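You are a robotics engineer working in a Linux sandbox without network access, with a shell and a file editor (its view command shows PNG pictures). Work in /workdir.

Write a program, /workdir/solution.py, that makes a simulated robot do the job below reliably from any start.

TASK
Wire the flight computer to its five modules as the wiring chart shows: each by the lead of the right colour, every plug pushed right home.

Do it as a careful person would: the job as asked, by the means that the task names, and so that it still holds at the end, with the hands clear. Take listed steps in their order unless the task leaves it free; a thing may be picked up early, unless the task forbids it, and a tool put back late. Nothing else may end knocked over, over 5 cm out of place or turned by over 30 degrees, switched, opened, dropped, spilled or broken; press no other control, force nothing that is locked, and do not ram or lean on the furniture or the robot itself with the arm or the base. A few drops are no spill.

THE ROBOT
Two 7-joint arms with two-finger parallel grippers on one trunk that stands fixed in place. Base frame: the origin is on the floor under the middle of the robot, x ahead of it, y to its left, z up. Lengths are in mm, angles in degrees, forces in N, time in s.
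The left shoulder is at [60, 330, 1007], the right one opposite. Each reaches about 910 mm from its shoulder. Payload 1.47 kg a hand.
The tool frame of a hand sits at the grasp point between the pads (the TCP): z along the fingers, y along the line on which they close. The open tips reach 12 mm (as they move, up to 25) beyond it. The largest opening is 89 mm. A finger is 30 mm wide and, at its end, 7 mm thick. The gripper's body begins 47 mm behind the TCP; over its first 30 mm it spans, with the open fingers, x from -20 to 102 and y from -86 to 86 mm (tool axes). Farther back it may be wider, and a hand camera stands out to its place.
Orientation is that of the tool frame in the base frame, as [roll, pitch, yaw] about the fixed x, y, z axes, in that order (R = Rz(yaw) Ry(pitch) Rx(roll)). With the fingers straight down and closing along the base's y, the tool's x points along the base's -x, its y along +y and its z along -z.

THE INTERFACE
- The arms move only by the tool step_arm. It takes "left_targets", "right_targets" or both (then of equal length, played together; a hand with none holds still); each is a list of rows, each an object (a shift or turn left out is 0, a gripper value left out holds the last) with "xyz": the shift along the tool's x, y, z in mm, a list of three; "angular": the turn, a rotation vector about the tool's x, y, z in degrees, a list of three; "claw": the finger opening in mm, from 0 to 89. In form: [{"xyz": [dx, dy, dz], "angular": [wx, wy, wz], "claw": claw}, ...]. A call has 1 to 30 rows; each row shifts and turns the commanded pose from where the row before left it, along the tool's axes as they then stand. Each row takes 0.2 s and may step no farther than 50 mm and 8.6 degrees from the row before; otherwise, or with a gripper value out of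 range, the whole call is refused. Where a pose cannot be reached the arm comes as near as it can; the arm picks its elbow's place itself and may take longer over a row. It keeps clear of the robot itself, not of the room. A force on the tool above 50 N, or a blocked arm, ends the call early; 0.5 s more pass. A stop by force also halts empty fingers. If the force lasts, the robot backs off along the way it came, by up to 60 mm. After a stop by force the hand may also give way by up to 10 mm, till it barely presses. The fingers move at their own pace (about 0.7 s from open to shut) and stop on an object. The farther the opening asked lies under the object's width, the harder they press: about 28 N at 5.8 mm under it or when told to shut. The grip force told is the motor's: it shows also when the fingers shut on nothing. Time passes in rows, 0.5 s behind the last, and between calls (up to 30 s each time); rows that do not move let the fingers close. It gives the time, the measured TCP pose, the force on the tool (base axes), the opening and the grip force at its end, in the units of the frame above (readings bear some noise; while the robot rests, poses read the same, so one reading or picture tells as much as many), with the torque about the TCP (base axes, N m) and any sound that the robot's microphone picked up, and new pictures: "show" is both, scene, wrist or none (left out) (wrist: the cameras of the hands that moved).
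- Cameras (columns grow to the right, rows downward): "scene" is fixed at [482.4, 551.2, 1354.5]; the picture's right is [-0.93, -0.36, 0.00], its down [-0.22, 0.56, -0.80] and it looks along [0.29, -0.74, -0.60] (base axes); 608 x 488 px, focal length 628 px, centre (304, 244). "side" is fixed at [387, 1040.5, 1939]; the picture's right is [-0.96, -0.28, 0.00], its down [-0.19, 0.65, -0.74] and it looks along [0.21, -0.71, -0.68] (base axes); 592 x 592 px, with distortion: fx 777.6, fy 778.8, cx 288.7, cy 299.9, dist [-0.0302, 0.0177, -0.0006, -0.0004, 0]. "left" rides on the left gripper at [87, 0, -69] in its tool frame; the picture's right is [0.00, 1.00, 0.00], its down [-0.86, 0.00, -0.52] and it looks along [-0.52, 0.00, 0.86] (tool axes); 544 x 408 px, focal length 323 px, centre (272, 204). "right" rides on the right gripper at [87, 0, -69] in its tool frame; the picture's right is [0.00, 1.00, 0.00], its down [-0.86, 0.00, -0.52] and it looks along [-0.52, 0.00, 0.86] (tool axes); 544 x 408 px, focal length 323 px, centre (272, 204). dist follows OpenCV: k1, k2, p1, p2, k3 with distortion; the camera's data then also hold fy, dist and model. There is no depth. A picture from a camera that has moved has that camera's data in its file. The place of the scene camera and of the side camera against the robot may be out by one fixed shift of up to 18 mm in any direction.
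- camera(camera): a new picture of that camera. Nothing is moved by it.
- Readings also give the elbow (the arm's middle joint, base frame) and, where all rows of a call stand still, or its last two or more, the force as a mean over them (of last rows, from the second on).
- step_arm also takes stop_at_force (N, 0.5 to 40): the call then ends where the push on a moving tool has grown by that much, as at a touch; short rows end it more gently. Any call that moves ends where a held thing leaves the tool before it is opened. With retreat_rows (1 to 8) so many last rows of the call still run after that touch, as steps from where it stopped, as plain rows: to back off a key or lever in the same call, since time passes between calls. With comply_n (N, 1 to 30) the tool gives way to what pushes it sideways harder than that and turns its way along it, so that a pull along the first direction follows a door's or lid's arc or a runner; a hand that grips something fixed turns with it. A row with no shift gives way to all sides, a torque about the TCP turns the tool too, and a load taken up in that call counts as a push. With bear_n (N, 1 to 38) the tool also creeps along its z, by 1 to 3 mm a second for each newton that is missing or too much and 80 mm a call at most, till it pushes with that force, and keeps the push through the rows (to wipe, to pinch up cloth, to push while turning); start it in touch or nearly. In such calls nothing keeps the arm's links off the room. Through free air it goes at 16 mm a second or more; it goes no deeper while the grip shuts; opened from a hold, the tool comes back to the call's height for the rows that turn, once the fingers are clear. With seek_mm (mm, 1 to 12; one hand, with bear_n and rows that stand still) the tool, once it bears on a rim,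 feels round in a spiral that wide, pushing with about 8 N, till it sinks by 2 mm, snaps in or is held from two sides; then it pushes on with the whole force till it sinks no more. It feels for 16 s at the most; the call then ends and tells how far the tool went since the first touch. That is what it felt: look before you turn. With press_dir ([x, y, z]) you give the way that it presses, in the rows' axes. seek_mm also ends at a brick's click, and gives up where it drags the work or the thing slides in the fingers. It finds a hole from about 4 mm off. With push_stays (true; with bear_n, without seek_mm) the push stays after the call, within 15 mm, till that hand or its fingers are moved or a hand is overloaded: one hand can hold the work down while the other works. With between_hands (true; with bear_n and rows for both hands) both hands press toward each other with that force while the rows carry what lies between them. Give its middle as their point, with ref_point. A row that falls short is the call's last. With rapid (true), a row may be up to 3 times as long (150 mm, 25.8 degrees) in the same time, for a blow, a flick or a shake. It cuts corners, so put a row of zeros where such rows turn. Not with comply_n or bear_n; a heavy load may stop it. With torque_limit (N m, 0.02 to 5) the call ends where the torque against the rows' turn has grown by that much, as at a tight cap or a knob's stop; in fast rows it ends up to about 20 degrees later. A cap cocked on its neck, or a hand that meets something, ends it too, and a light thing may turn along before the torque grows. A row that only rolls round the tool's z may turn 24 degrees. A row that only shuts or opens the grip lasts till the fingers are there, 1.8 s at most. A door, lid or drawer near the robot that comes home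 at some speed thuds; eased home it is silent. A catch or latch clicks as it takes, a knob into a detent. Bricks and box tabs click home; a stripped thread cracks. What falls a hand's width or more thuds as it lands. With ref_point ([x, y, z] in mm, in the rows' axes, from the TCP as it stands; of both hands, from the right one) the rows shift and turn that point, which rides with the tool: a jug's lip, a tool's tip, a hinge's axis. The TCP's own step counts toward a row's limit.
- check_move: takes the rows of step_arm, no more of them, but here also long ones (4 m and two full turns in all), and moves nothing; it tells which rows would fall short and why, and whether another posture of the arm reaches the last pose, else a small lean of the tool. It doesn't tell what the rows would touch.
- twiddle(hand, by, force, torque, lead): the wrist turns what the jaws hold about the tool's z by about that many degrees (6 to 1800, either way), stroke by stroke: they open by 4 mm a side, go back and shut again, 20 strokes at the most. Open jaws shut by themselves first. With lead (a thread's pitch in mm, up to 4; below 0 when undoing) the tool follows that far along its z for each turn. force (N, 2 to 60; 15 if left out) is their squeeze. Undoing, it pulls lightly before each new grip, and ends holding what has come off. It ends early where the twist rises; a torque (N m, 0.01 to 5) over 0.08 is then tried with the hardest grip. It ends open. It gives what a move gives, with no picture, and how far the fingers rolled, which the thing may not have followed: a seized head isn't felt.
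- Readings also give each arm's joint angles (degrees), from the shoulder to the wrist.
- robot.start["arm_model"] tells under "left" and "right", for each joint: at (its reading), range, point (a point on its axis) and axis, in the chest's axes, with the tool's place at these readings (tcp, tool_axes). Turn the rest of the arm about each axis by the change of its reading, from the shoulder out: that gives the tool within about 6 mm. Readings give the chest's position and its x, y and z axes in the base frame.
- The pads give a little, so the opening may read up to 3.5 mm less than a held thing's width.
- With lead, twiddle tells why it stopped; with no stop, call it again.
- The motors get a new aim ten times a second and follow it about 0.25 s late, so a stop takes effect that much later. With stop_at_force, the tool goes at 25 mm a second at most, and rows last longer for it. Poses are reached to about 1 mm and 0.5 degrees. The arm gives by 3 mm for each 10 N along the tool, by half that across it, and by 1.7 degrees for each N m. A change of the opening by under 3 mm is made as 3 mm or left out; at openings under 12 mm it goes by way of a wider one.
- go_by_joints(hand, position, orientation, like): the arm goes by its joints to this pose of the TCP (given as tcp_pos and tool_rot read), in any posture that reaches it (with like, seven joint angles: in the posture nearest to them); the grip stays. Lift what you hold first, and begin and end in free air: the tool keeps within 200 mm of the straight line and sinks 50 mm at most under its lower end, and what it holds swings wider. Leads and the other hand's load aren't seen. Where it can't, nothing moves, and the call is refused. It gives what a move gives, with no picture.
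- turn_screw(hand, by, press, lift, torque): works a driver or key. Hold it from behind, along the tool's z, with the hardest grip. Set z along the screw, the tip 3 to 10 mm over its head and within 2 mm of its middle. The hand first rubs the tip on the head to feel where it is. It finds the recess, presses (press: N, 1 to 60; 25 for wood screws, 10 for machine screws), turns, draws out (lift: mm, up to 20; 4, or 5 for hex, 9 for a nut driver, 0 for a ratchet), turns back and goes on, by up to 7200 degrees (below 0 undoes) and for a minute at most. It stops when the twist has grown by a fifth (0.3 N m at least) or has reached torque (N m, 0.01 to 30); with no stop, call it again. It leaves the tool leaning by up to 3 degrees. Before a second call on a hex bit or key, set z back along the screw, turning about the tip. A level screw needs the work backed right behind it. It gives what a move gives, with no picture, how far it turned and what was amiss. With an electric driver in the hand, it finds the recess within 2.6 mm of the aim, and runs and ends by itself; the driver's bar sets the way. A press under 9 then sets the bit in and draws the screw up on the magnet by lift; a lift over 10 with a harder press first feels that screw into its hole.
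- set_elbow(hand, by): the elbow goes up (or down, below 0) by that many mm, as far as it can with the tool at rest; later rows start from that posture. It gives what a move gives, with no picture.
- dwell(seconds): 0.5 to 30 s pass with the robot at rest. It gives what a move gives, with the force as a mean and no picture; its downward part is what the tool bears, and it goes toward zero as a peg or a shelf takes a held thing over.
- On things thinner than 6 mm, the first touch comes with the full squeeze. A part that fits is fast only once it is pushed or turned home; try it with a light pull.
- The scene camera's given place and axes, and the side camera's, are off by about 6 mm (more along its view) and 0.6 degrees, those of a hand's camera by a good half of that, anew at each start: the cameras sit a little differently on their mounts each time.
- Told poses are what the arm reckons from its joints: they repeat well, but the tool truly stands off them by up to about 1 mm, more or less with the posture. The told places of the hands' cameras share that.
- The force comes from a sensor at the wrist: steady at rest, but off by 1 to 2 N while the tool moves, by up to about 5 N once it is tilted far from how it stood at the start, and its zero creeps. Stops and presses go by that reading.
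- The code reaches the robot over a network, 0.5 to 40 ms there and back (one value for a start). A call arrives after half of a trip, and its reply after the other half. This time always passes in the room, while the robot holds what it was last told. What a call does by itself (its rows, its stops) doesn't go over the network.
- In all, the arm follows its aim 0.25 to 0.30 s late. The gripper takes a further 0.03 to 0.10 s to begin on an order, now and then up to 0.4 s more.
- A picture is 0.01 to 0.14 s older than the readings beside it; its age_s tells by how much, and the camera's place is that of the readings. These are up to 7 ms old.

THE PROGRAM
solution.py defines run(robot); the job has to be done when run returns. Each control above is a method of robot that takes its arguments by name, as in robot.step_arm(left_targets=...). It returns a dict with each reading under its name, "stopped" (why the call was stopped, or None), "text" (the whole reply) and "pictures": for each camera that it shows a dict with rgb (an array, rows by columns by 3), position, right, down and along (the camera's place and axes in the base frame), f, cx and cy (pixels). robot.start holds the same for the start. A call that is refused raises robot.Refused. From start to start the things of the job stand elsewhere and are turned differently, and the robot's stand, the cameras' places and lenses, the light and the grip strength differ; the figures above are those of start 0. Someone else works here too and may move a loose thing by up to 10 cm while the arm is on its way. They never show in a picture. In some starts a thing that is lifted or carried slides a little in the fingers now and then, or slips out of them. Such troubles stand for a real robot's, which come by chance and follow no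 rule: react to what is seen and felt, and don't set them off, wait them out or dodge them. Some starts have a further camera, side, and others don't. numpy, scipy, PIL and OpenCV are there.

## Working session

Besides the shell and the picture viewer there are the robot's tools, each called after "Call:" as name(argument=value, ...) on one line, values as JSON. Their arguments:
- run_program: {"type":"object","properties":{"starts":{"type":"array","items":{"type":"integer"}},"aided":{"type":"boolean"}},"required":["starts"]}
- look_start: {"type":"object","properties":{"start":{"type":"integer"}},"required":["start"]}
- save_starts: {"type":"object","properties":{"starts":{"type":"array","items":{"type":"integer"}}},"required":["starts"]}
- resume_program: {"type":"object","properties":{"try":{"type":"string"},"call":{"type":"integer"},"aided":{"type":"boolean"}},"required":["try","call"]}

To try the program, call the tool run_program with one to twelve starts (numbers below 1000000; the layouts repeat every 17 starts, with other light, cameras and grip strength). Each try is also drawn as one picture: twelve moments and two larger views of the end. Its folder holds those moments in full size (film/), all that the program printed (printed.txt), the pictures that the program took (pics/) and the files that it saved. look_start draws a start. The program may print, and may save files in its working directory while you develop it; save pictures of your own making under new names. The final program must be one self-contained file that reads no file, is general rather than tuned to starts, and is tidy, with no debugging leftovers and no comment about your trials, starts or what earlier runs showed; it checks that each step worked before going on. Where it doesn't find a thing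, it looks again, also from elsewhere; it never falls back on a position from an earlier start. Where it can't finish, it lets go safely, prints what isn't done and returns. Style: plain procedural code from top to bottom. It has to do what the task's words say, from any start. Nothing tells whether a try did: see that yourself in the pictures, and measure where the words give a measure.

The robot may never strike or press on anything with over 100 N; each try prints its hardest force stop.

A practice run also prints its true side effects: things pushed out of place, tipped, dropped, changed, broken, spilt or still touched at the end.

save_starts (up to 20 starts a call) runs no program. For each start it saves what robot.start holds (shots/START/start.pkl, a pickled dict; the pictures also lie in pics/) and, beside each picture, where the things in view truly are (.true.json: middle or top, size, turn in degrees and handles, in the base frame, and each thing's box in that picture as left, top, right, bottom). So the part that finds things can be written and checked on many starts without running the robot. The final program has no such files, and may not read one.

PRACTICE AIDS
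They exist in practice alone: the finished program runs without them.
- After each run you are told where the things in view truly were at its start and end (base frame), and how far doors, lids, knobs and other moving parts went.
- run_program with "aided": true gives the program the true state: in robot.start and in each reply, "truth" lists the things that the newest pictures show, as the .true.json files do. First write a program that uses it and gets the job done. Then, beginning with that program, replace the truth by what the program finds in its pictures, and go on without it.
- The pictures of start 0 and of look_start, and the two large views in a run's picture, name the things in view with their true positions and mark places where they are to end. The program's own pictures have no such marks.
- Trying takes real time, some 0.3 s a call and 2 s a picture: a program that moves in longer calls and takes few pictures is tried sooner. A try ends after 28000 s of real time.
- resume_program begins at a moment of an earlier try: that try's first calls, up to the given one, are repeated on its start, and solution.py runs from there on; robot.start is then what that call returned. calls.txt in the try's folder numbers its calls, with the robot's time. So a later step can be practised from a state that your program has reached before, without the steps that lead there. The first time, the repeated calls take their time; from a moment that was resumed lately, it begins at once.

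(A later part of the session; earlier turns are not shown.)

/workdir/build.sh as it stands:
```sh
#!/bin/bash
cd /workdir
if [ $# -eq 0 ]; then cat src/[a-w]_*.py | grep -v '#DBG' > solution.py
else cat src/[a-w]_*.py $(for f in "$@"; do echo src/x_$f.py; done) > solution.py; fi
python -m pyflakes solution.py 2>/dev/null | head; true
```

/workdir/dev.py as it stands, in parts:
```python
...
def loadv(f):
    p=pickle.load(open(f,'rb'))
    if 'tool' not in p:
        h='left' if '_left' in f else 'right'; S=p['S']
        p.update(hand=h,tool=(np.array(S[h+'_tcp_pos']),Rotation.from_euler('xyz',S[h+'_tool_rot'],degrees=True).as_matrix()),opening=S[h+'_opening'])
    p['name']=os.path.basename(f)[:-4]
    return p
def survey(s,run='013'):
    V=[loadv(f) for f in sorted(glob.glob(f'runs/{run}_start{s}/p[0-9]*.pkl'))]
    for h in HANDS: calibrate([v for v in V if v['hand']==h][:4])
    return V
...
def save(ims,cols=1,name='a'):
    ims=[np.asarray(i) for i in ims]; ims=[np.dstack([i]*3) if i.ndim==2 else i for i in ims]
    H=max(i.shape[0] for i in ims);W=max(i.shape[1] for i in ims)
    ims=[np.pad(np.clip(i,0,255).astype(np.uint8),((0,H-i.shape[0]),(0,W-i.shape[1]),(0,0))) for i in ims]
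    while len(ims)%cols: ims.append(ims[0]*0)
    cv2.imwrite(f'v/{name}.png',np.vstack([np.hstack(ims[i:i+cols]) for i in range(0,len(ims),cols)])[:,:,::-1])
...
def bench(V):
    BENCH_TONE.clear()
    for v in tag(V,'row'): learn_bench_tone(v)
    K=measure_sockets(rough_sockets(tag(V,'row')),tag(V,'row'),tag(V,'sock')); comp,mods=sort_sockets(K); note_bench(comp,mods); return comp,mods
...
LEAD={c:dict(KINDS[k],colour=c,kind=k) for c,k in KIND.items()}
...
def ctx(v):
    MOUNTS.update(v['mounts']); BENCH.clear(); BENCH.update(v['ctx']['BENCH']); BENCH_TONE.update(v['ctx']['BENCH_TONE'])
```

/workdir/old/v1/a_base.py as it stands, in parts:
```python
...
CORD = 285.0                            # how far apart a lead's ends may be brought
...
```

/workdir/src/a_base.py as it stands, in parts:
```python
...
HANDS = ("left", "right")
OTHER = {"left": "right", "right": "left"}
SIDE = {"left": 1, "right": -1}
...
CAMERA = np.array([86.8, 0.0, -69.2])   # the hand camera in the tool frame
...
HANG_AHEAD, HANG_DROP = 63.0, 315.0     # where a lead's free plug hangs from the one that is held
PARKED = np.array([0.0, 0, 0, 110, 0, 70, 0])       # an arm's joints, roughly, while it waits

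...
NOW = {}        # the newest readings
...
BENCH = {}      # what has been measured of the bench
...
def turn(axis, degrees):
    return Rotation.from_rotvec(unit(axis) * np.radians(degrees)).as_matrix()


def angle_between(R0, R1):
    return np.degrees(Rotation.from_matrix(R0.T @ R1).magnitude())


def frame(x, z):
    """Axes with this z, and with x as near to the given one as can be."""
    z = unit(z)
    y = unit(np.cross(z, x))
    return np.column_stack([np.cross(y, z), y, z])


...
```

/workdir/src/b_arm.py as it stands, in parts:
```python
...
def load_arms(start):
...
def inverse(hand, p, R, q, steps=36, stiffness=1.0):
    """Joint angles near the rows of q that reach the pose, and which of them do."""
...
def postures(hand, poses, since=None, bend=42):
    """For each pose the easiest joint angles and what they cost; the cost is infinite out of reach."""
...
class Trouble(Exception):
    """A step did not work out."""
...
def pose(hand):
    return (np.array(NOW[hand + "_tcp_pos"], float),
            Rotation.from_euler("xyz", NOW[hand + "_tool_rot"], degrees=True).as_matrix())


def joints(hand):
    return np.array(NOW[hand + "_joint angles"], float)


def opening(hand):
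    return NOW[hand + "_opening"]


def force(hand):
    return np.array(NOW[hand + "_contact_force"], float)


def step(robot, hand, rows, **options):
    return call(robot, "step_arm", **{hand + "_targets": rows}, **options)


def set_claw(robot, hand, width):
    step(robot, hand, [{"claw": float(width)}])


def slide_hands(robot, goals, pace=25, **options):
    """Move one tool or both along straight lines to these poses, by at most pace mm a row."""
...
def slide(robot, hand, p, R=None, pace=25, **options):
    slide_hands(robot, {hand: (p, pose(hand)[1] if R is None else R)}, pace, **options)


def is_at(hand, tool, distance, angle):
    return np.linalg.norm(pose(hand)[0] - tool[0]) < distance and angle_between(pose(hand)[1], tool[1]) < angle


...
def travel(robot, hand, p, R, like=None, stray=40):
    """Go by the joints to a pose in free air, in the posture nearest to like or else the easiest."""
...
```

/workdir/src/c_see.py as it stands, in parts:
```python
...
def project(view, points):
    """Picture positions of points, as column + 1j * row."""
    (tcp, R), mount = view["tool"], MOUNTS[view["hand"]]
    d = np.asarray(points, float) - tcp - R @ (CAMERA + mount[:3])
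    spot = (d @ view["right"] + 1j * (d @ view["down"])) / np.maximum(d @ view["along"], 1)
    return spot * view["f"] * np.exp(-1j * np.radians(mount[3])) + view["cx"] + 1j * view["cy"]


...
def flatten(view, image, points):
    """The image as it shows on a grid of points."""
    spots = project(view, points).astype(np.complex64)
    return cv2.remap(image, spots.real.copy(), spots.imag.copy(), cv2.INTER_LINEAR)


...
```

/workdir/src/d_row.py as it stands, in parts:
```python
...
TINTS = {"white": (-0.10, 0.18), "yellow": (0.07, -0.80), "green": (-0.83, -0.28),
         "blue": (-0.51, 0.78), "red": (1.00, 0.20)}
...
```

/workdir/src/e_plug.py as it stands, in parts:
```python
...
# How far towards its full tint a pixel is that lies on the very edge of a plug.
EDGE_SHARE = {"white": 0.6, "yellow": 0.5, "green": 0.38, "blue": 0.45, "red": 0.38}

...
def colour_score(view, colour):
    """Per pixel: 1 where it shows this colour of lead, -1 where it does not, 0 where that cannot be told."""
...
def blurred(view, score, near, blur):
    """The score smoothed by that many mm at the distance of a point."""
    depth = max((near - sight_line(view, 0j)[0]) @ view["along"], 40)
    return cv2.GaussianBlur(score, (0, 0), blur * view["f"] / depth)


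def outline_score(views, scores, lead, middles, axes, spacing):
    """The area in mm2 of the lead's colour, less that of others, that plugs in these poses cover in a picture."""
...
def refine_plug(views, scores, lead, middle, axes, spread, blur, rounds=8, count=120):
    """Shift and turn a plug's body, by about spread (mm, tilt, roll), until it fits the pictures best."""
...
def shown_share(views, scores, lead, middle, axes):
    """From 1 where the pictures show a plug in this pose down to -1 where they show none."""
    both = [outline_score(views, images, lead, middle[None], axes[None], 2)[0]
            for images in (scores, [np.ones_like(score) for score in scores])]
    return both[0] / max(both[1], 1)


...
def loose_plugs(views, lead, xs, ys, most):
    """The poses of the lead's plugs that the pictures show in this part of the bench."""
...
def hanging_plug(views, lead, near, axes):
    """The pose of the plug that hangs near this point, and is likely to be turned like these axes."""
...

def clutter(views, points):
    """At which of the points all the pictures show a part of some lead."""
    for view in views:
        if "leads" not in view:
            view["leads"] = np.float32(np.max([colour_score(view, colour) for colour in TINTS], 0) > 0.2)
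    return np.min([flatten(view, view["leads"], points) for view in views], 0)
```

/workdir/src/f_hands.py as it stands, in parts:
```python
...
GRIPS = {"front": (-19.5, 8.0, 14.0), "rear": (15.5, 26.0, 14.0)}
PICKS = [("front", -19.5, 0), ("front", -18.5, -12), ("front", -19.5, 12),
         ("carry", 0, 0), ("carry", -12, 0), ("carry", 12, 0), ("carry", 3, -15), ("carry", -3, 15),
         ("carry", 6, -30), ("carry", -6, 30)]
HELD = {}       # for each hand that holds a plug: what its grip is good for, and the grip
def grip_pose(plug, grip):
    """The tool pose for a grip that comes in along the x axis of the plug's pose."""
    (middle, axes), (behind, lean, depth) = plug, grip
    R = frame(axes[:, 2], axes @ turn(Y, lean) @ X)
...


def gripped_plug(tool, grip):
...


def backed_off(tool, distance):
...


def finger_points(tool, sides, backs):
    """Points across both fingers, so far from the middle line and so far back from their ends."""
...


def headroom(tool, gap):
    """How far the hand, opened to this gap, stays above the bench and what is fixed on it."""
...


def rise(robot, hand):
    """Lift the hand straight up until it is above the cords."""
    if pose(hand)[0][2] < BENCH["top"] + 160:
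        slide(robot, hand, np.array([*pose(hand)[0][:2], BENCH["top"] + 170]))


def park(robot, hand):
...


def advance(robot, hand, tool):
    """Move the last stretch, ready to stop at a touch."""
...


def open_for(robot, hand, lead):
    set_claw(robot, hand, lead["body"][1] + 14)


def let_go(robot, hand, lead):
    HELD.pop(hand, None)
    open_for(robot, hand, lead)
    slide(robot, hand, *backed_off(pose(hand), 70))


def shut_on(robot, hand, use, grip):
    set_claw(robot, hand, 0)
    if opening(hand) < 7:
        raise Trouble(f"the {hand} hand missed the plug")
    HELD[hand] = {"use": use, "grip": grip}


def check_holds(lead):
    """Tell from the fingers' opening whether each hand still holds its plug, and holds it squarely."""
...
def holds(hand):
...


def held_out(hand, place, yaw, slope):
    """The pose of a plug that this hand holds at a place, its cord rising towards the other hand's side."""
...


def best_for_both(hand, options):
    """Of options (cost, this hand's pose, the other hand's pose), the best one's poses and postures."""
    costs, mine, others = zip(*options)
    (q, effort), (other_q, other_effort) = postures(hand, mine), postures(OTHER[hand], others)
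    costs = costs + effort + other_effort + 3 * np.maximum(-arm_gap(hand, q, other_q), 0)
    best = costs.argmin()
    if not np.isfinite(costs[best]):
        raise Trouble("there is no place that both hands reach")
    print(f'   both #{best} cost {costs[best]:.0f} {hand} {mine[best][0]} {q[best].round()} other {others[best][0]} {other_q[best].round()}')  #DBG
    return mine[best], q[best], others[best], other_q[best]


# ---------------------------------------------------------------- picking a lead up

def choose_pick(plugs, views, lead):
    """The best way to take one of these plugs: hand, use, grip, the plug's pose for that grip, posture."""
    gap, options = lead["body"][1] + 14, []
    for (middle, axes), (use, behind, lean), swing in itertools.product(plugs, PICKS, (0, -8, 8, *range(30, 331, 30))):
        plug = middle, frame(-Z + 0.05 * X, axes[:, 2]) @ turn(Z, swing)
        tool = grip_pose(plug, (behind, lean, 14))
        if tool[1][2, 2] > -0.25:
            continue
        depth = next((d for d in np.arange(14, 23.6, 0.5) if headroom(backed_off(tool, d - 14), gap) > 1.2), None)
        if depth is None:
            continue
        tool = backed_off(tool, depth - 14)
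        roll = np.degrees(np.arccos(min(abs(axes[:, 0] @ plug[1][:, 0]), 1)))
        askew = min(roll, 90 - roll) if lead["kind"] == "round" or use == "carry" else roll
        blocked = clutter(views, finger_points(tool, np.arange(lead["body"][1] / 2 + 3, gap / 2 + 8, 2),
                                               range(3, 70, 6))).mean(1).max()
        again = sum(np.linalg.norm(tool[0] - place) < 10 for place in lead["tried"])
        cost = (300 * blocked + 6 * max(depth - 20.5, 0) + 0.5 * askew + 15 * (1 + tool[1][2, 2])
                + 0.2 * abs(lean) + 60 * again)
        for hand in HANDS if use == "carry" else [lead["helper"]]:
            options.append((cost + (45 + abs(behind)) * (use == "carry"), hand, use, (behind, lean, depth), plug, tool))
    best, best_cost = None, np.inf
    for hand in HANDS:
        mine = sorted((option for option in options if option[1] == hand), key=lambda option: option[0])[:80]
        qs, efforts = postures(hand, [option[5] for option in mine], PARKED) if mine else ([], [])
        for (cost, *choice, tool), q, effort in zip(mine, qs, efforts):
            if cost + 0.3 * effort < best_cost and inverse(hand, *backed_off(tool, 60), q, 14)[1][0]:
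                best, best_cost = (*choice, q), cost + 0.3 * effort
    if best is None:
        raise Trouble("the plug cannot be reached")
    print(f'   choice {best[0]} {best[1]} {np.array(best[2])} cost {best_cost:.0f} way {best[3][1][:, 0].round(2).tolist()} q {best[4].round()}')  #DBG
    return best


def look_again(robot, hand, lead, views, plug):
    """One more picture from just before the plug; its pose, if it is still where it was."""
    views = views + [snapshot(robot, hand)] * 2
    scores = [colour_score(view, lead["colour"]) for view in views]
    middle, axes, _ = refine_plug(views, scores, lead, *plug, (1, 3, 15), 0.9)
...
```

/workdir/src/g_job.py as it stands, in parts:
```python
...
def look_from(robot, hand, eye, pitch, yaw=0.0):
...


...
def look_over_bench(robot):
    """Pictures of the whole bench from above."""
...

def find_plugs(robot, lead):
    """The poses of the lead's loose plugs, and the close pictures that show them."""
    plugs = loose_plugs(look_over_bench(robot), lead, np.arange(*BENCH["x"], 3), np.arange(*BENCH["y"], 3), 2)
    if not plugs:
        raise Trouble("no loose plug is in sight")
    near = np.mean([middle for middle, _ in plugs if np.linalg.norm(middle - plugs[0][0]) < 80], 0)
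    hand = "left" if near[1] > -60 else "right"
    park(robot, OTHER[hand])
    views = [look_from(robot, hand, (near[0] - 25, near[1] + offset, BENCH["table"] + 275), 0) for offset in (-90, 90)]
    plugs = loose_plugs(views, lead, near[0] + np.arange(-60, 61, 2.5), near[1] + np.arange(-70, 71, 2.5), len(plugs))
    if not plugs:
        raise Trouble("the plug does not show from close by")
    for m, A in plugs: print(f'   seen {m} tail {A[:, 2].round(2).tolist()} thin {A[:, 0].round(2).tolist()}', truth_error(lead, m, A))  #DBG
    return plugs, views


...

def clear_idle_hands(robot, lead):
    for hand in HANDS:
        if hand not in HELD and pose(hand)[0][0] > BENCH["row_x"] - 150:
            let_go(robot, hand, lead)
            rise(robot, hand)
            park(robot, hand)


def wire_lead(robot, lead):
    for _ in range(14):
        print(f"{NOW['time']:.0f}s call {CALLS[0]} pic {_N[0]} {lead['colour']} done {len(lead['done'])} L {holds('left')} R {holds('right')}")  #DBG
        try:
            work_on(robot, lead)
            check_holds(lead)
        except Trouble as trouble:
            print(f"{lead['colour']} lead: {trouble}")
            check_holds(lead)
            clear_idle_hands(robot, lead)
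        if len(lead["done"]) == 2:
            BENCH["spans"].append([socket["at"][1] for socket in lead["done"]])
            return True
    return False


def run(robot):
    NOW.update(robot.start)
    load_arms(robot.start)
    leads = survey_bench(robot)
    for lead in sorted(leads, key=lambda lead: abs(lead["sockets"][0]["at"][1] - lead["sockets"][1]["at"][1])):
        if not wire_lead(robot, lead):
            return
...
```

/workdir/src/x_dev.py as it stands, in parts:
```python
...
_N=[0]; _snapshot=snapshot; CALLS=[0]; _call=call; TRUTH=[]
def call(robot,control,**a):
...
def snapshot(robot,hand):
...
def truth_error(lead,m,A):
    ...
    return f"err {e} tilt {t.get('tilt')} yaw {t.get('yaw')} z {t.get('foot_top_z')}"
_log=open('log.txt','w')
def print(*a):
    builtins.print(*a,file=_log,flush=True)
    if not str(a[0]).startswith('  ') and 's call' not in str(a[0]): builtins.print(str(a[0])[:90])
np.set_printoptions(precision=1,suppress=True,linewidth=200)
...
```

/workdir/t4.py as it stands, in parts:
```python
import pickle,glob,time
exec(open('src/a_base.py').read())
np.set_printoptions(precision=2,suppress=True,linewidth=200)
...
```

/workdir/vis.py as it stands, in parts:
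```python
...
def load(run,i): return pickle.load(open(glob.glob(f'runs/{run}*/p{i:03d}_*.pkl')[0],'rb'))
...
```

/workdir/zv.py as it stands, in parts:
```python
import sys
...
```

View /workdir/runs/021_start5/film/06_118s.png

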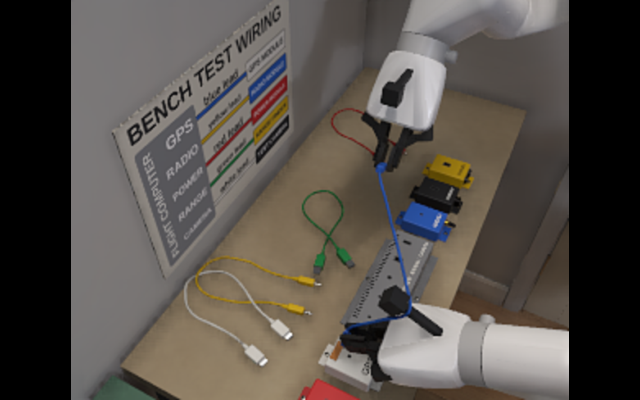

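```bash
cd /workdir
cp -r src old/v2_src && python - <<'E'
s=open('src/f_hands.py').read()
a=s.index('# ---------------------------------------------------------------- picking a lead up')
head=s[:a]
head=head.replace('''def open_for(robot, hand, lead):
    set_claw(robot, hand, lead["body"][1] + 14)


def let_go(robot, hand, lead):
    HELD.pop(hand, None)
    open_for(robot, hand, lead)
    slide(robot, hand, *backed_off(pose(hand), 70))
''','''def let_go(robot, hand):
    HELD.pop(hand, None)
    set_claw(robot, hand, max(opening(hand), 24 + opening(hand) / 3))
    slide(robot, hand, *backed_off(pose(hand), 70))
''')
head=head.replace('''    if opening(hand) < 7:
        raise Trouble(f"the {hand} hand missed the plug")
    HELD[hand] = {"use": use, "grip": grip}
''','''    if opening(hand) < (2 if use == "carry" else 7):
        raise Trouble(f"the {hand} hand missed the lead")
    HELD[hand] = {"use": use, "grip": grip, "twist": 0}
''')
head=head.replace('''def best_for_both(hand, options):
    """Of options (cost, this hand's pose, the other hand's pose), the best one's poses and postures."""
    costs, mine, others = zip(*options)
    (q, effort), (other_q, other_effort) = postures(hand, mine), postures(OTHER[hand], others)
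''','''def best_for_both(hand, options):
    """Of options (cost, this hand's pose, the other hand's pose), the best one's poses and postures."""
    costs, mine, others = zip(*options)
    (q, effort), (other_q, other_effort) = postures(hand, mine, PARKED), postures(OTHER[hand], others, PARKED)
''')
body='''# ---------------------------------------------------------------- picking a lead up

def ways_to_pick(lead, plugs, cords):
    """Grips that suit the lead's plugs, or pieces of its cord: cost, use, grip, pose, and the width to be held."""
    for (middle, axes), (use, behind, lean), swing in itertools.product(plugs, PICKS, (0, -8, 8, *range(30, 331, 30))):
        plug = middle, frame(-Z + 0.05 * X, axes[:, 2]) @ turn(Z, swing)
        roll = np.degrees(np.arccos(min(abs(axes[:, 0] @ plug[1][:, 0]), 1)))
        askew = min(roll, 90 - roll) if lead["kind"] == "round" or use == "carry" else roll
        yield 0.6 * askew + (45 + abs(behind)) * (use == "carry"), use, (behind, lean), plug, lead["body"][1]
    for cord, lean in itertools.product(cords, (0, -20)):
        yield 70, "carry", (0, lean), cord, CORD


def choose_pick(lead, plugs, cords, views):
    """The best way to take the lead: hand, use, grip, the pose of what is gripped, its width, the arm's posture."""
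    options = {hand: [] for hand in HANDS}
    for cost, use, (behind, lean), plug, width in ways_to_pick(lead, plugs, cords):
        tool = grip_pose(plug, (behind, lean, 14))
        depths = (d for d in np.arange(14, 23.6, 0.5) if headroom(backed_off(tool, d - 14), width + 14) > clearance(width))
        depth = next(depths, None) if tool[1][2, 2] < -0.25 else None
        if depth is not None:
            tool = backed_off(tool, depth - 14)
            blocked = clutter(views, finger_points(tool, width / 2 + np.arange(4, 17, 2), range(3, 70, 6))).mean(1).max()
            again = sum(np.linalg.norm(tool[0] - place) < 10 for place in lead["tried"])
            cost += (70 * np.tanh(25 * blocked) + 300 * blocked + 6 * max(depth - 20.5, 0) + 15 * (1 + tool[1][2, 2])
                     + 0.2 * abs(lean) + 50 * again)
            for hand in HANDS if use == "carry" else [lead["helper"]]:
                options[hand].append((cost, tool, (hand, use, (behind, lean, depth), plug, width)))
    best, best_cost = None, np.inf
    for hand in HANDS:
        cheapest = sorted(options[hand], key=lambda option: option[0])[:100]
        qs, efforts = postures(hand, [tool for _, tool, _ in cheapest], PARKED) if cheapest else ([], [])
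        for (cost, tool, choice), q, effort in zip(cheapest, qs, efforts):
            if cost + 0.3 * effort < best_cost and inverse(hand, *backed_off(tool, 60), q, 14)[1][0]:
                best, best_cost = (*choice, q), cost + 0.3 * effort
    if best is None:
        raise Trouble("the lead cannot be reached")
    print(f'   choice {best[0]} {best[1]} {np.array(best[2])} at {best[3][0]} width {best[4]} cost {best_cost:.0f} way {best[3][1][:, 0].round(2).tolist()} q {best[5].round()}')  #DBG
    return best


def look_again(robot, hand, lead, views, plug):
    """One more picture from just before the plug; its pose, if it is still where it was."""
    views = views + [snapshot(robot, hand)] * 2
    scores = [colour_score(view, lead["colour"]) for view in views]
    middle, axes, _ = refine_plug(views, scores, lead, *plug, (1, 3, 15), 0.9)
    print(f'   relook {middle - plug[0]} tail {axes[:, 2].round(2).tolist()} share {shown_share(views[-1:], scores[-1:], lead, middle, axes):.2f}', truth_error(lead, middle, axes))  #DBG
    if shown_share(views[-1:], scores[-1:], lead, middle, axes) < 0.4:
        raise Trouble("the plug is no longer where it was")
    return middle, frame(plug[1][:, 0], axes[:, 2])


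def pick_up(robot, lead, plugs, cords, views):
    """Take the lead off the bench, by a plug if that can be done."""
    hand, use, grip, plug, width, q = choose_pick(lead, plugs, cords, views)
    lead["tried"].append(grip_pose(plug, grip)[0])
    park(robot, OTHER[hand])
    set_claw(robot, hand, width + 14)
    travel(robot, hand, *backed_off(grip_pose(plug, grip), 60), like=q)
    tool = grip_pose(plug if width == CORD else look_again(robot, hand, lead, views, plug), grip)
    short = next(d for d in np.arange(-1.5, 200, 0.25) if headroom(backed_off(tool, d), opening(hand)) > clearance(width))
    if short > 4:
        raise Trouble("there is no room for the fingers")
    advance(robot, hand, backed_off(tool, short))
    shut_on(robot, hand, use, (*grip[:2], grip[2] + short))
    print(f'   shut {opening(hand)} F {force(hand)}')  #DBG
    slide(robot, hand, pose(hand)[0] + (-15, 0, 110))
    in_hand(robot, hand, lead)  #DBG
    lead["tried"].clear()


def lift_lead(robot, hand, tool, q):
    """Draw the lead up off the bench, and take the hand to a pose high above it without setting it swinging."""
    for share in (0.8, 0.6, 0.4, 0.2, 0):
        above = tool[0] + share * np.minimum(pose(hand)[0] - tool[0], (50, np.inf, 0)) * (1, 1, 0.1)
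        posture, reached = inverse(hand, above, tool[1], q, 20)
        if reached[0] and posture[0, 3] > 45:
            break
    travel(robot, hand, above, tool[1], like=posture[0])
    slide(robot, hand, *tool, pace=10)


def lay_down(robot, hand, lead):
    """Put the lead on a free part of the bench, its held end where the helping hand can pick it up well."""
    others, options = [colour for colour in TINTS if colour != lead["colour"]], []
    on_edge = lead["kind"] != "round" and abs(opening(hand) - lead["body"][0]) < 1.2
    patch = np.array(list(itertools.product(range(-60, 31, 5), range(-35, 36, 5), (3, 25, 50, 75))))
    for x, y, yaw in itertools.product((125, 150), range(-350, 300, 30), (0, 35)):
        place = np.array([BENCH["row_x"] + x, y, BENCH["table"]])
        middle, axes = held_out(hand, place + 30 * Z, yaw, 0)
        options.append((2000 * clutter(lead["overview"], place + patch, others).mean() + abs(y - np.mean(BENCH["row_y"])) / 40,
                        grip_pose((middle, axes @ turn(Z, SIDE[hand] * 50 * on_edge)), HELD[hand]["grip"]),
                        grip_pose((place - (40 * (opening(hand) < 7), 0, -6), axes), (-19.5, 0, 20))))
    costs, tools, picks = zip(*options)
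    q, effort = postures(hand, tools, PARKED)
    best = (costs + 0.3 * effort + 0.3 * postures(lead["helper"], picks, PARKED)[1]).argmin()
    high = grip_pose(held_out(hand, (BENCH["row_x"] + 80, tools[best][0][1], BENCH["top"] + 430), 35, 50), HELD[hand]["grip"])
    print(f'   lay {hand} {tools[best][0]} cost {costs[best]:.0f} effort {effort[best]:.0f} edge {on_edge}')  #DBG
    park(robot, OTHER[hand])
    lift_lead(robot, hand, high, postures(hand, [high], PARKED)[0][0])
    travel(robot, hand, tools[best][0] + 230 * Z - 30 * X, tools[best][1], like=q[best])
    slide(robot, hand, *tools[best], pace=12)
    let_go(robot, hand)
    rise(robot, hand)


# ---------------------------------------------------------------- from hand to hand

def plan_hang(lead):
    """Where the lead is held up so that its free plug can be taken: both hands' poses and postures."""
    hand, options = lead["helper"], []
    wish = lead["sockets"][0]["at"][1] + SIDE[hand] * 170
    for y, yaw, height in itertools.product(wish + np.arange(-40, 81, 40), (15, 35, 55, 75, 95), (150, 180)):
        hanging = np.array([BENCH["row_x"] + 75, y, BENCH["top"] + height])
        ahead = turn(Z, -SIDE[hand] * yaw) @ X
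        tool = grip_pose(held_out(hand, hanging - HANG_AHEAD * ahead + HANG_DROP * Z, yaw, 55), HELD[hand]["grip"])
        for angle in range(90, 450, 90 if lead["kind"] == "round" else 180):
            way = turn(Z, HELD[hand]["twist"] + angle) @ ahead
            if way[0] > 0.4:
                cost = abs(y - wish) / 8 + abs(yaw - 75) / 3 + height / 6 + 30 * (1 - way[0]) + 40 * max(way @ ahead, 0)
                options.append((cost, tool, grip_pose((hanging, frame(way, Z)), GRIPS["rear"])))
    return best_for_both(hand, options)


def still_picture(robot, hand, lead):
    """A picture taken once the hanging plug has stopped swinging."""
    view = snapshot(robot, hand)
    for _ in range(25):
        call(robot, "dwell", seconds=1.5)
        before, view = view, snapshot(robot, hand)
        moved = np.abs(colour_score(view, lead["colour"]) - colour_score(before, lead["colour"])) > 1.3
        print(f'   moved {moved.sum()}')  #DBG
        if moved.sum() < 40:
            break
    return view


def take_hanging(robot, lead):
    """Lift the lead with the helping hand, and take the plug that hangs from it with the other."""
    helper, hand = lead["helper"], OTHER[lead["helper"]]
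    hold, hold_q, take, q = plan_hang(lead)
    (near, axes), R = gripped_plug(take, GRIPS["rear"]), take[1]
    if not is_at(helper, hold, 5, 5):
        park(robot, hand)
        lift_lead(robot, helper, hold, hold_q)
    set_claw(robot, hand, lead["body"][1] + 18)
    views = []
    for side in (1, -1):
        travel(robot, hand, near + axes @ (-115, side * SIDE[hand] * 70, 185) - R @ CAMERA, R, like=q)
        views.append(snapshot(robot, hand) if views else still_picture(robot, hand, lead))
    middle, seen = hanging_plug(views, lead, near, axes @ turn(Z, 90))
    ways = [seen @ turn(Z, angle) @ Y for angle in range(0, 360, 90 if lead["kind"] == "round" else 180)]
    way = max(ways, key=lambda way: way @ axes[:, 0])
    twist = np.degrees(np.arctan2(way @ axes[:, 1], way @ axes[:, 0]))
    print(f'   hangs {middle} off {middle - near} tail {seen[:, 2].round(2).tolist()} twist {twist:.0f}', truth_error(lead, middle, seen))  #DBG
    if abs(twist) > 47:
        HELD[helper]["twist"] += twist
        raise Trouble("the hanging plug faces away")
    way = turn(Z, np.sign(twist) * max(abs(twist) - 10, 0)) @ axes[:, 0]
    travel(robot, hand, *backed_off(grip_pose((middle, frame(way, seen[:, 2])), GRIPS["rear"]), 60), like=q)
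    middle, seen = look_again(robot, hand, lead, views, (middle, seen))
    advance(robot, hand, grip_pose((middle, frame(way, seen[:, 2])), GRIPS["rear"]))
    shut_on(robot, hand, "rear", GRIPS["rear"])
    print(f'   shut {opening(hand)} F {force(hand)}')  #DBG
    in_hand(robot, hand, lead)  #DBG
    travel(robot, hand, pose(hand)[0] + 10 * Z, R, like=q, stray=15)


def plan_pass(lead, giver):
    """Where a plug is passed while the lead's other plug is in its module: both hands' poses and postures."""
    helper, module, options = lead["helper"], lead["sockets"][0]["at"], []
    grips = {hand: GRIPS["front" if hand == helper else "rear"] for hand in HANDS} | {giver: HELD[giver]["grip"]}
    for x, y, yaw, slope in itertools.product((45, 70), (190, 230), (55, 75), (40, 55)):
        middle, axes = held_out(helper, module + (x, SIDE[helper] * y, 165), yaw, slope)
        tools = {helper: grip_pose((middle, axes), grips[helper]),
                 OTHER[helper]: grip_pose((middle, axes @ turn(Z, SIDE[helper] * 90)), grips[OTHER[helper]])}
        options.append((-x / 4 - y / 4 - yaw / 2, tools[giver], tools[OTHER[giver]]))
    return best_for_both(giver, options)


def pass_plug(robot, giver, lead):
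    """Let the other hand take the held plug by its free end, from a quarter turn further round."""
    taker, use = OTHER[giver], "rear" if giver == lead["helper"] else "front"
    give, give_q, take, take_q = plan_pass(lead, giver)
    if not is_at(giver, give, 5, 3):
        rise(robot, giver)
        travel(robot, giver, *give, like=give_q, stray=30)
    off = pose(giver)[1] @ give[1].T
    take = pose(giver)[0] + off @ (take[0] - give[0]), off @ take[1]
    set_claw(robot, taker, 40)
    travel(robot, taker, *backed_off(take, 70), like=take_q)
    in_hand(robot, giver, lead, taker)  #DBG
    advance(robot, taker, take)
    shut_on(robot, taker, use, GRIPS[use])
    print(f'   taken {opening(taker)} {opening(giver)} F {force(taker)}')  #DBG
    let_go(robot, giver)
    in_hand(robot, taker, lead)  #DBG
    park(robot, giver)


# ---------------------------------------------------------------- plugging

def seated_grip(socket, hand):
    """The tool pose that holds a plug which is home in this socket."""
    return grip_pose((socket.get(hand, socket["at"]) + 13.5 * Z, BENCH["axes"]), GRIPS["rear"])


def plug_in(robot, lead, socket):
    """Bring the held plug over the socket, feel it in and push it home."""
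    hand, helper = OTHER[lead["helper"]], lead["helper"]
    seat, R = seated_grip(socket, hand)
    start, ahead = seat + (lead["tip"] + 4) * Z, BENCH["axes"][:, 0]
    spanned = any(min(ys) < socket["at"][1] < max(ys) for ys in BENCH["spans"])
    side = -40 * ahead if spanned else 20 * ahead
    waiting = plan_pass(lead, helper)[0] if helper in HELD else None
    for height, lift in ((110, 110), (20, 0)):
        slide_hands(robot, {hand: (start + side + height * Z, R)}
                    | ({helper: (waiting[0] + lift * Z, waiting[1])} if waiting else {}))
    slide(robot, hand, start + 12 * Z, R)
    check_holds(lead)
    if holds(hand) != "rear":
        raise Trouble("the plug has shifted in the fingers")
    advance(robot, hand, (start, R))
    in_hand(robot, hand, lead)  #DBG
    t0 = NOW['time']  #DBG
    reply = step(robot, hand, [{}] * 3, bear_n=25, seek_mm=4, press_dir=(R.T @ -Z).tolist())
    print(f"   insert {hand} snap {'snap' in reply['text']} {NOW['time'] - t0:.1f}s end {pose(hand)[0] - seat} turned {angle_between(pose(hand)[1], R):.1f} open {opening(hand)} F {force(hand)} q {joints(hand).round()}", [l[-22:] for l in reply['text'].split('\\n') if 'went' in l])  #DBG
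    if "snap" not in reply["text"]:
        HELD[hand]["use"] = "carry"
        slide(robot, hand, pose(hand)[0] + 45 * Z)
        raise Trouble("the plug did not snap in")
    lead["done"].append(socket)
    let_go(robot, hand)
    snapshot(robot, hand)  #DBG
    rise(robot, hand)


def give_up_plug(robot, lead):
    """With a plug in each hand, lower the one that was to be plugged in to the bench and let it go."""
    hand, helper = OTHER[lead["helper"]], lead["helper"]
    if pose(helper)[0][2] < BENCH["top"] + 300:
        rise(robot, hand, 90)
        slide(robot, hand, np.array([BENCH["row_x"] + 70, *pose(hand)[0][1:]]))
    let_go(robot, hand)
    rise(robot, hand)
    park(robot, hand)


def unplug(robot, lead):
    """Take hold of the lead again by the plug that is in a socket, and draw that out."""
    hand = OTHER[lead["helper"]]
    tool = seated_grip(lead["done"][0], hand)
    q = postures(hand, [tool])[0][0]
    set_claw(robot, hand, lead["body"][0] + 14)
    travel(robot, hand, backed_off(tool, 70)[0] + 90 * Z, tool[1], like=q)
    slide(robot, hand, *backed_off(tool, 70))
    advance(robot, hand, tool)
    shut_on(robot, hand, "carry", GRIPS["rear"])
    slide(robot, hand, tool[0] + 25 * Z, pace=4)
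    lead["done"].clear()
    rise(robot, hand)
'''
head=head.replace('''def rise(robot, hand):
    """Lift the hand straight up until it is above the cords."""
    if pose(hand)[0][2] < BENCH["top"] + 160:
        slide(robot, hand, np.array([*pose(hand)[0][:2], BENCH["top"] + 170]))
''','''def clearance(width):
    return 0.3 if width == CORD else 1.2


def rise(robot, hand, height=170):
    """Lift the hand straight up until it is above the cords."""
    if pose(hand)[0][2] < BENCH["top"] + height - 10:
        slide(robot, hand, np.array([*pose(hand)[0][:2], BENCH["top"] + height]))
''')
open('src/f_hands.py','w').write(head+body)

s=open('src/a_base.py').read()
s=s.replace('PARKED =','CORD = 3.4                              # the thickness of a cord\nPARKED =')
open('src/a_base.py','w').write(s)

s=open('src/e_plug.py').read()
s=s[:s.index('def clutter')]+'''def cord_pieces(views, lead, anchors):
    """Straight pieces of the lead's cord a little way from these plugs, each as a pose with z leading away."""
    scores = [blurred(view, colour_score(view, lead["colour"]), anchors[0], 0.6) for view in views]
    rays, bends, heights = (part.ravel() for part in np.meshgrid(np.radians(np.arange(0, 360, 1.5)),
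                                                                 np.radians(np.arange(-48, 49, 8)), (1.7, 4, 7)))
    outward, along = (np.column_stack([np.cos(angle), np.sin(angle), 0 * angle]) for angle in (rays, rays + bends))
    pieces = []
    for anchor, distance in itertools.product(anchors, (45, 65, 85)):
        middles = (anchor + distance * outward) * (1, 1, 0) + np.outer(BENCH["table"] + heights, Z)
        line = middles[:, None] + np.arange(-15, 16, 3)[:, None] * along[:, None]
        on, left, right = (np.min([flatten(view, score, line + side * np.cross(Z, along)[:, None])
                                   for view, score in zip(views, scores)], 0).mean(1) for side in (0, 4.5, -4.5))
        best = (on - np.maximum(left, right)).argmax()
        if on[best] > 0.2:
            pieces.append((middles[best], frame(-Z, along[best])))
    return pieces


def clutter(views, points, colours=TINTS):
    """At which of the points all the pictures show a part of a lead with one of these colours."""
    for view in views:
        if ("leads", *colours) not in view:
            view["leads", *colours] = np.float32(np.max([colour_score(view, colour) for colour in colours], 0) > 0.2)
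    return np.min([flatten(view, view["leads", *colours], np.atleast_3d(points).reshape(len(points), -1, 3))
                   for view in views], 0)
'''
s=s.replace('''    both = [outline_score(views, images, lead, middle[None], axes[None], 2)[0]
            for images in (scores, [np.ones_like(score) for score in scores])]
    return both[0] / max(both[1], 1)
''','''    shown, told, whole = (outline_score(views, [part(score) for score in scores], lead, middle[None], axes[None], 2)[0]
                          for part in (np.copy, np.abs, np.ones_like))
    return shown / max(told, 0.6 * whole)
''')
open('src/e_plug.py','w').write(s)

s=open('src/g_job.py').read()
a=s.index('def find_plugs'); b=s.index('def wire_lead')
s=s[:a]+'''def find_lead(robot, lead):
    """The poses of the lead's loose plugs and of pieces of its cord, and the close pictures that show them."""
    lead["overview"] = look_over_bench(robot)
    plugs = loose_plugs(lead["overview"], lead, np.arange(*BENCH["x"], 3), np.arange(*BENCH["y"], 3), 2)
    if not plugs:
        raise Trouble("no loose plug is in sight")
    plugs = plugs[::-1] if len(lead["tried"]) % 2 else plugs
    near = np.mean([middle for middle, _ in plugs if np.linalg.norm(middle - plugs[0][0]) < 80], 0)
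    hand = "left" if near[1] > -60 else "right"
    park(robot, OTHER[hand])
    views = [look_from(robot, hand, (near[0] - 25, near[1] + offset, BENCH["table"] + 275), 0) for offset in (-90, 90)]
    plugs = loose_plugs(views, lead, near[0] + np.arange(-60, 61, 2.5), near[1] + np.arange(-70, 71, 2.5), len(plugs))
    for m, A in plugs: print(f'   seen {m} tail {A[:, 2].round(2).tolist()} thin {A[:, 0].round(2).tolist()}', truth_error(lead, m, A))  #DBG
    return plugs, cord_pieces(views, lead, [middle for middle, _ in plugs] or [near]), views


def work_on(robot, lead):
    """Take the next step with this lead, going by what is plugged in and what the hands hold."""
    helper, plugger = lead["helper"], OTHER[lead["helper"]]
    if lead["done"] and holds(plugger) == "rear":
        plug_in(robot, lead, lead["sockets"][1])
    elif lead["done"] and holds(plugger):
        pass_plug(robot, plugger, lead)
    elif lead["done"] and holds(helper) == "front":
        pass_plug(robot, helper, lead)
    elif lead["done"]:
        if helper in HELD:
            let_go(robot, helper)
            park(robot, helper)
        unplug(robot, lead)
    elif not HELD:
        pick_up(robot, lead, *find_lead(robot, lead))
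    elif (holds(helper), holds(plugger)) == ("front", None):
        take_hanging(robot, lead)
    elif (holds(helper), holds(plugger)) == ("front", "rear"):
        plug_in(robot, lead, lead["sockets"][0])
    elif len(HELD) == 2:
        give_up_plug(robot, lead)
    else:
        lay_down(robot, helper if helper in HELD else plugger, lead)


def clear_idle_hands(robot):
    for hand in HANDS:
        if hand not in HELD and pose(hand)[0][0] > BENCH["row_x"] - 150:
            let_go(robot, hand)
            rise(robot, hand)
            park(robot, hand)


'''+s[b:].replace('clear_idle_hands(robot, lead)','clear_idle_hands(robot)')
open('src/g_job.py','w').write(s)

s=open('src/x_dev.py').read()
s+='''
def in_hand(robot,hand,lead,eye=None):
    snapshot(robot,eye or hand)
    m,A=gripped_plug(pose(hand),HELD[hand]['grip'])
    T=[t for t in TRUTH if t['name']==lead['colour']+' plug']
    if not T: return
    t=min(T,key=lambda t:np.linalg.norm(t['centre']-m)); tip={'red':10}.get(lead['colour'],lead['tip'])
    e=t['centre']+A[:,2]*(tip+13.5-(tip+38)/2)-m
    print(f"   in {hand} pic {_N[0]-1} off(way,side,tail) {A.T@e} tilt {t.get('tilt')} wanted {np.degrees(np.arccos(abs(A[2,2]))):.0f}")
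'''
open('src/x_dev.py','w').write(s)
E
sed -i 's/"white": 0.6,/"white": 0.42,/' src/e_plug.py; ./build.sh dev
cat > t23.py <<'E'
exec(open('dev.py').read())
st=pickle.load(open('shots/0/start.pkl','rb')); load_arms(st); NOW.update(st)
for h in HANDS: NOW[h+'_joint angles']=PARKED
for s in (14,19):
  V=survey(s); comp,mods=bench(V)
  for c,k,m in (('blue',0,'white'),('red',2,'red'),('yellow',1,'blue'),('green',3,'yellow')):
    l=dict(LEAD[c],sockets=[mods[m],comp[k]],helper='left' if mods[m]['at'][1]<comp[k]['at'][1] else 'right'); A=l['helper']; B=OTHER[A]
    print(c,mods[m]['at']); t=time.time()
    HELD.clear(); HELD[A]=dict(use='front',grip=(-19.5,0,20),twist=0)
    g=plan_hang(l); print('      ways',g[0][1][:,2].round(2).tolist(),g[2][1][:,2].round(2).tolist(),round(time.time()-t,1)); g=plan_pass(l,A); print('      ways',g[0][1][:,2].round(2).tolist(),g[2][1][:,2].round(2).tolist())
  for tw in (60,90,-60):
    HELD[A]['twist']=tw; g=plan_hang(l); print('      twist',tw,g[0][1][:,2].round(2).tolist(),g[2][1][:,2].round(2).tolist())
E
python t23.py
```

```text
blue [584.1  20.6 769.8]
   both #20 cost 71 right [ 607.2 -223.6 1230. ] [ -3.  -7.  -1. 101.  52.  62. -75.] other [ 648.8 -142.2  941.2] [ 42.  40.  -0. 102.  15. -26. -10.]
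      ways [0.47, 0.67, -0.57] [0.74, -0.52, -0.44] 0.2
   both #14 cost -74 right [ 646.9 -236.2  937.6] [  -1.   20.   -3.  103.   49.   58. -106.] other [ 646.3 -190.1  948.7] [ 45.  48.   2.  92.  19. -36.  39.]
      ways [0.17, 0.62, -0.77] [0.78, -0.56, -0.28]
red [585.   95.3 770.5]
   both #20 cost 66 right [ 607.2 -148.9 1230. ] [  5.  -7.   2. 102.  50.  53. -68.] other [648.8 -67.5 941.2] [ 28.  33.   8. 114.   2. -31.  -6.]
      ways [0.47, 0.67, -0.57] [0.74, -0.52, -0.44] 0.2
   both #14 cost -75 right [ 647.8 -161.5  938.3] [   5.   21.    0.  103.   50.   52. -100.] other [ 647.1 -115.4  949.4] [ 31.  41.  11. 107.   8. -42.  41.]
      ways [0.17, 0.62, -0.77] [0.78, -0.56, -0.28]
yellow [ 584.  -289.6  769.1]
   both #24 cost 59 left [ 635.7  -32.2 1230. ] [ 18.  18.   3.  72.  48.  61. -67.] other [ 647.  -122.9  941.2] [ 21.  22.   3. 134.  13. -40.  -7.]
      ways [0.21, -0.79, -0.57] [0.87, 0.23, -0.44] 0.2
   both #14 cost -71 left [646.8 -32.8 936.9] [ 23.  29.   3.  93.  47.  40. -82.] other [646.1 -78.9 948. ] [ 13.  30.   1. 127. -27. -53.  63.]
      ways [0.17, -0.62, -0.77] [0.78, 0.56, -0.28]
green [ 583.9 -439.5  769.1]
   both #20 cost 67 left [ 635.7 -142.1 1230. ] [ 33.  31.  -5.  54.  46.  59. -57.] other [ 647.  -232.8  941.2] [  0.  18.   4. 139. -14. -42.   4.]
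      ways [0.21, -0.79, -0.57] [0.87, 0.23, -0.44] 0.1
   both #14 cost -65 left [ 646.7 -182.7  936.9] [ 29.  46.  12.  70.  28.  36. -58.] other [ 646.  -228.8  948. ] [-14.  30.   4. 127. -53. -57.  70.]
      ways [0.17, -0.62, -0.77] [0.78, 0.56, -0.28]
   both #8 cost 129 left [ 584.9 -217.6 1230. ] [ 47.  25.   1.  68. -20.  35.  24.] other [ 653.8 -258.1  941.2] [ 31.  29.  -5.  99. -66.  74. 125.]
      twist 60 [0.67, -0.47, -0.57] [0.38, -0.81, -0.44]
   both #10 cost 120 left [ 607.2 -195.4 1230. ] [ 39.  25.   4.  68.  16.  34. -22.] other [ 651.9 -259.2  941.2] [ 26.  23.  -1. 108. -75.  66. 126.]
      twist 90 [0.47, -0.67, -0.57] [0.52, -0.74, -0.44]
   both #12 cost 107 left [ 584.9 -217.6 1230. ] [ 47.  25.   1.  68. -20.  35.  24.] other [ 646.6 -268.5  941.2] [ 14.  19.   3. 138.  30. -43. -14.]
      twist -60 [0.67, -0.47, -0.57] [0.9, -0.08, -0.44]
blue [583.1 169.9 769. ]
   both #24 cost 62 right [ 634.8  -87.6 1229.4] [  6.  11.   1.  79.  53.  71. -77.] other [646.1   3.2 940.6] [ 37.  31.   4. 116.  43. -38. -26.]
      ways [0.21, 0.79, -0.57] [0.87, -0.23, -0.44] 0.2
   both #15 cost -74 right [646.  -86.7 929.5] [   8.   24.    3.  106.   72.   50. -115.] other [644.1 -44.9 951.7] [ 33.  32.   1. 118.   6. -39.  34.]
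      ways [0.21, 0.79, -0.57] [0.8, -0.48, -0.36]
red [583.2 245.  769. ]
   both #24 cost 59 right [ 634.8  -12.5 1229.4] [ 13.  14.   3.  76.  50.  64. -71.] other [646.1  78.3 940.6] [ 31.  24.  -0. 129.  23. -39. -11.]
      ways [0.21, 0.79, -0.57] [0.87, -0.23, -0.44] 0.2
   both #14 cost -72 right [646.  -11.8 936.8] [ 18.  26.   3.  97.  48.  42. -87.] other [645.3  34.3 947.9] [ 21.  32.  -1. 125. -20. -51.  62.]
      ways [0.17, 0.62, -0.77] [0.78, -0.56, -0.28]
yellow [ 583.2 -140.6  768.9]
   both #24 cost 62 left [ 634.8  116.9 1229.4] [  4.  11.   0.  80.  54.  74. -79.] other [646.1  26.1 940.6] [ 45.  33.  -0. 111.  49. -36. -29.]
      ways [0.21, -0.79, -0.57] [0.87, 0.23, -0.44] 0.2
   both #15 cost -74 left [646.1 116.  929.4] [   5.   23.    2.  106.   71.   53. -116.] other [644.3  74.1 951.7] [ 40.  34.  -2. 114.  10. -37.  33.]
      ways [0.21, -0.79, -0.57] [0.8, 0.48, -0.36]
green [ 583.4 -291.3  768.9]
   both #12 cost 59 left [ 634.8  -33.8 1229.4] [ 18.  18.   3.  72.  48.  61. -67.] other [ 646.1 -124.5  940.6] [ 21.  22.   3. 134.  13. -40.  -7.]
      ways [0.21, -0.79, -0.57] [0.87, 0.23, -0.44] 0.1
   both #14 cost -71 left [646.2 -34.4 936.7] [ 23.  29.   3.  93.  47.  40. -82.] other [645.6 -80.5 947.8] [ 12.  30.   1. 128. -27. -53.  63.]
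      ways [0.17, -0.62, -0.77] [0.78, 0.56, -0.28]
   both #6 cost 128 left [ 570.8  -97.8 1229.4] [ 39.   7.   7.  89. -41.  41.  52.] other [ 649.4 -112.4  940.6] [ 39.  30.  -1.  98. -72.  69. 123.]
      twist 60 [0.79, -0.21, -0.57] [0.64, -0.64, -0.44]
   both #9 cost 122 left [ 584.1  -69.3 1259.4] [27.  2. 11. 94. -5. 29.  6.] other [ 648.  -114.1  970.6] [ 35.  21.   2. 106. -79.  61. 120.]
      twist 90 [0.67, -0.47, -0.57] [0.74, -0.52, -0.44]
   both #16 cost 107 left [ 634.8  -33.8 1229.4] [ 18.  18.   3.  72.  48.  61. -67.] other [ 649.4 -112.4  940.6] [ 39.  30.  -1.  98. -72.  69. 123.]
      twist -60 [0.21, -0.79, -0.57] [0.64, -0.64, -0.44]
```

```bash
cd /workdir && python - <<'E'
s=open('src/f_hands.py').read()
s=s.replace("(15, 35, 55, 75, 95), (150, 180)","range(-5, 116, 20), (150, 180)")
open('src/f_hands.py','w').write(s)
s=open('src/g_job.py').read()
a=s.index('def wire_lead'); b=s.index('def run')
s=s[:a]+'''def wire_lead(robot, lead):
    failures = 0
    for _ in range(14):
        print(f"{NOW['time']:.0f}s call {CALLS[0]} pic {_N[0]} {lead['colour']} done {len(lead['done'])} L {holds('left')} R {holds('right')}")  #DBG
        try:
            work_on(robot, lead)
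            check_holds(lead)
            failures = 0
        except Trouble as trouble:
            print(f"{lead['colour']} lead: {trouble}")
            check_holds(lead)
            clear_idle_hands(robot)
            failures += 1
            for hold in HELD.values() if failures > 2 else ():
                hold["use"] = "carry"
        if len(lead["done"]) == 2:
            BENCH["spans"].append([socket["at"][1] for socket in lead["done"]])
            return True
    return False


'''+s[b:]
open('src/g_job.py','w').write(s)
s=open('src/x_dev.py').read()
s=s.replace("and 's call' not in str(a[0]): builtins.print(str(a[0])[:90])","and 's call' not in str(a[0]) and str(a[0])[:50] not in _SAID: _SAID.add(str(a[0])[:50]); builtins.print(str(a[0])[:70])").replace("_log=open","_SAID=set(); _log=open")
open('src/x_dev.py','w').write(s)
E
./build.sh dev
cat > t24.py <<'E'
exec(open('dev.py').read())
st=pickle.load(open('shots/0/start.pkl','rb')); load_arms(st); NOW.update(st)
def truth_error(*a): return ''
ims=[]
for s,idx,c in ((19,(43,44),'yellow'),(19,(63,64),'yellow'),(14,(26,27),'white'),(14,(88,89),'green')):
    V=[loadv(glob.glob(f'runs/021_start{s}/p{i:03d}_*.pkl')[0]) for i in idx]; ctx(V[0]); lead=dict(LEAD[c],helper='left',tried=[])
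    T=[np.array(t['centre'],float) for t in V[0]['S']['truth'] if t['name']==c+' plug']; near=np.mean(T,0); t=time.time()
    P=loose_plugs(V,lead,near[0]+np.arange(-60,61,2.5),near[1]+np.arange(-70,71,2.5),2); C=cord_pieces(V,lead,[m for m,_ in P]); print(s,c,T,[m for m,_ in P],len(C),round(time.time()-t,1))
    ch=choose_pick(lead,P,C,V); print(round(time.time()-t,1))
    im=V[0]['rgb'].copy()
    for m,A in C:
        w=project(V[0],np.array([m-15*A[:,2],m+15*A[:,2]])); cv2.arrowedLine(im,(int(w[0].real),int(w[0].imag)),(int(w[1].real),int(w[1].imag)),(255,0,255),1)
    w=project(V[0],finger_points(grip_pose(ch[3],ch[2]),(ch[4]/2+7,ch[4]/2+14),(0,))[0])
    for p in w: im[int(p.imag),int(p.real)]=(0,255,255)
    ims.append(im)
save(ims,2)
E
python t24.py
```

```text
19 yellow [array([708., 125., 746.]), array([702., 102., 746.])] [array([704.4, 102.3, 746. ]), array([710.8, 125.6, 745.7])] 6 0.4
   choice left front [-18.5 -12.   23. ] at [704.4 102.3 746. ] width 12 cost 60 way [-0.01, -0.01, -1.0] q [26. 45. -5. 88. -4. 37. 37.]
1.1
19 yellow [array([707., 128., 746.]), array([700., 107., 746.])] [array([700.9, 111.7, 746.5]), array([710.6, 128.2, 745.8])] 6 0.4
   choice left front [-19.5   0.   20.5] at [700.9 111.7 746.5] width 12 cost 93 way [0.03, -0.02, -1.0] q [24. 51. -6. 75.  7. 52. 63.]
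1.1
14 white [array([705., 104., 745.]), array([725.,  51., 745.])] [array([706.5, 104.4, 746.9]), array([727.1,  52.2, 747. ])] 6 0.5
   choice left front [-18.5 -12.   23. ] at [706.5 104.4 746.9] width 17 cost 32 way [0.01, -0.02, -1.0] q [28. 46. -8. 87. -3. 38. 47.]
1.3
14 green [array([ 721., -151.,  746.]), array([ 690., -193.,  746.])] [array([ 693. , -193. ,  746.5]), array([ 723.7, -151.3,  746.9])] 6 0.5
   choice right carry [ 0.   0.  22.5] at [ 723.7 -151.3  746.9] width 15.5 cost 68 way [-0.04, -0.11, -0.99] q [20. 64. -6. 50. -0. 70. 47.]
1.2
```

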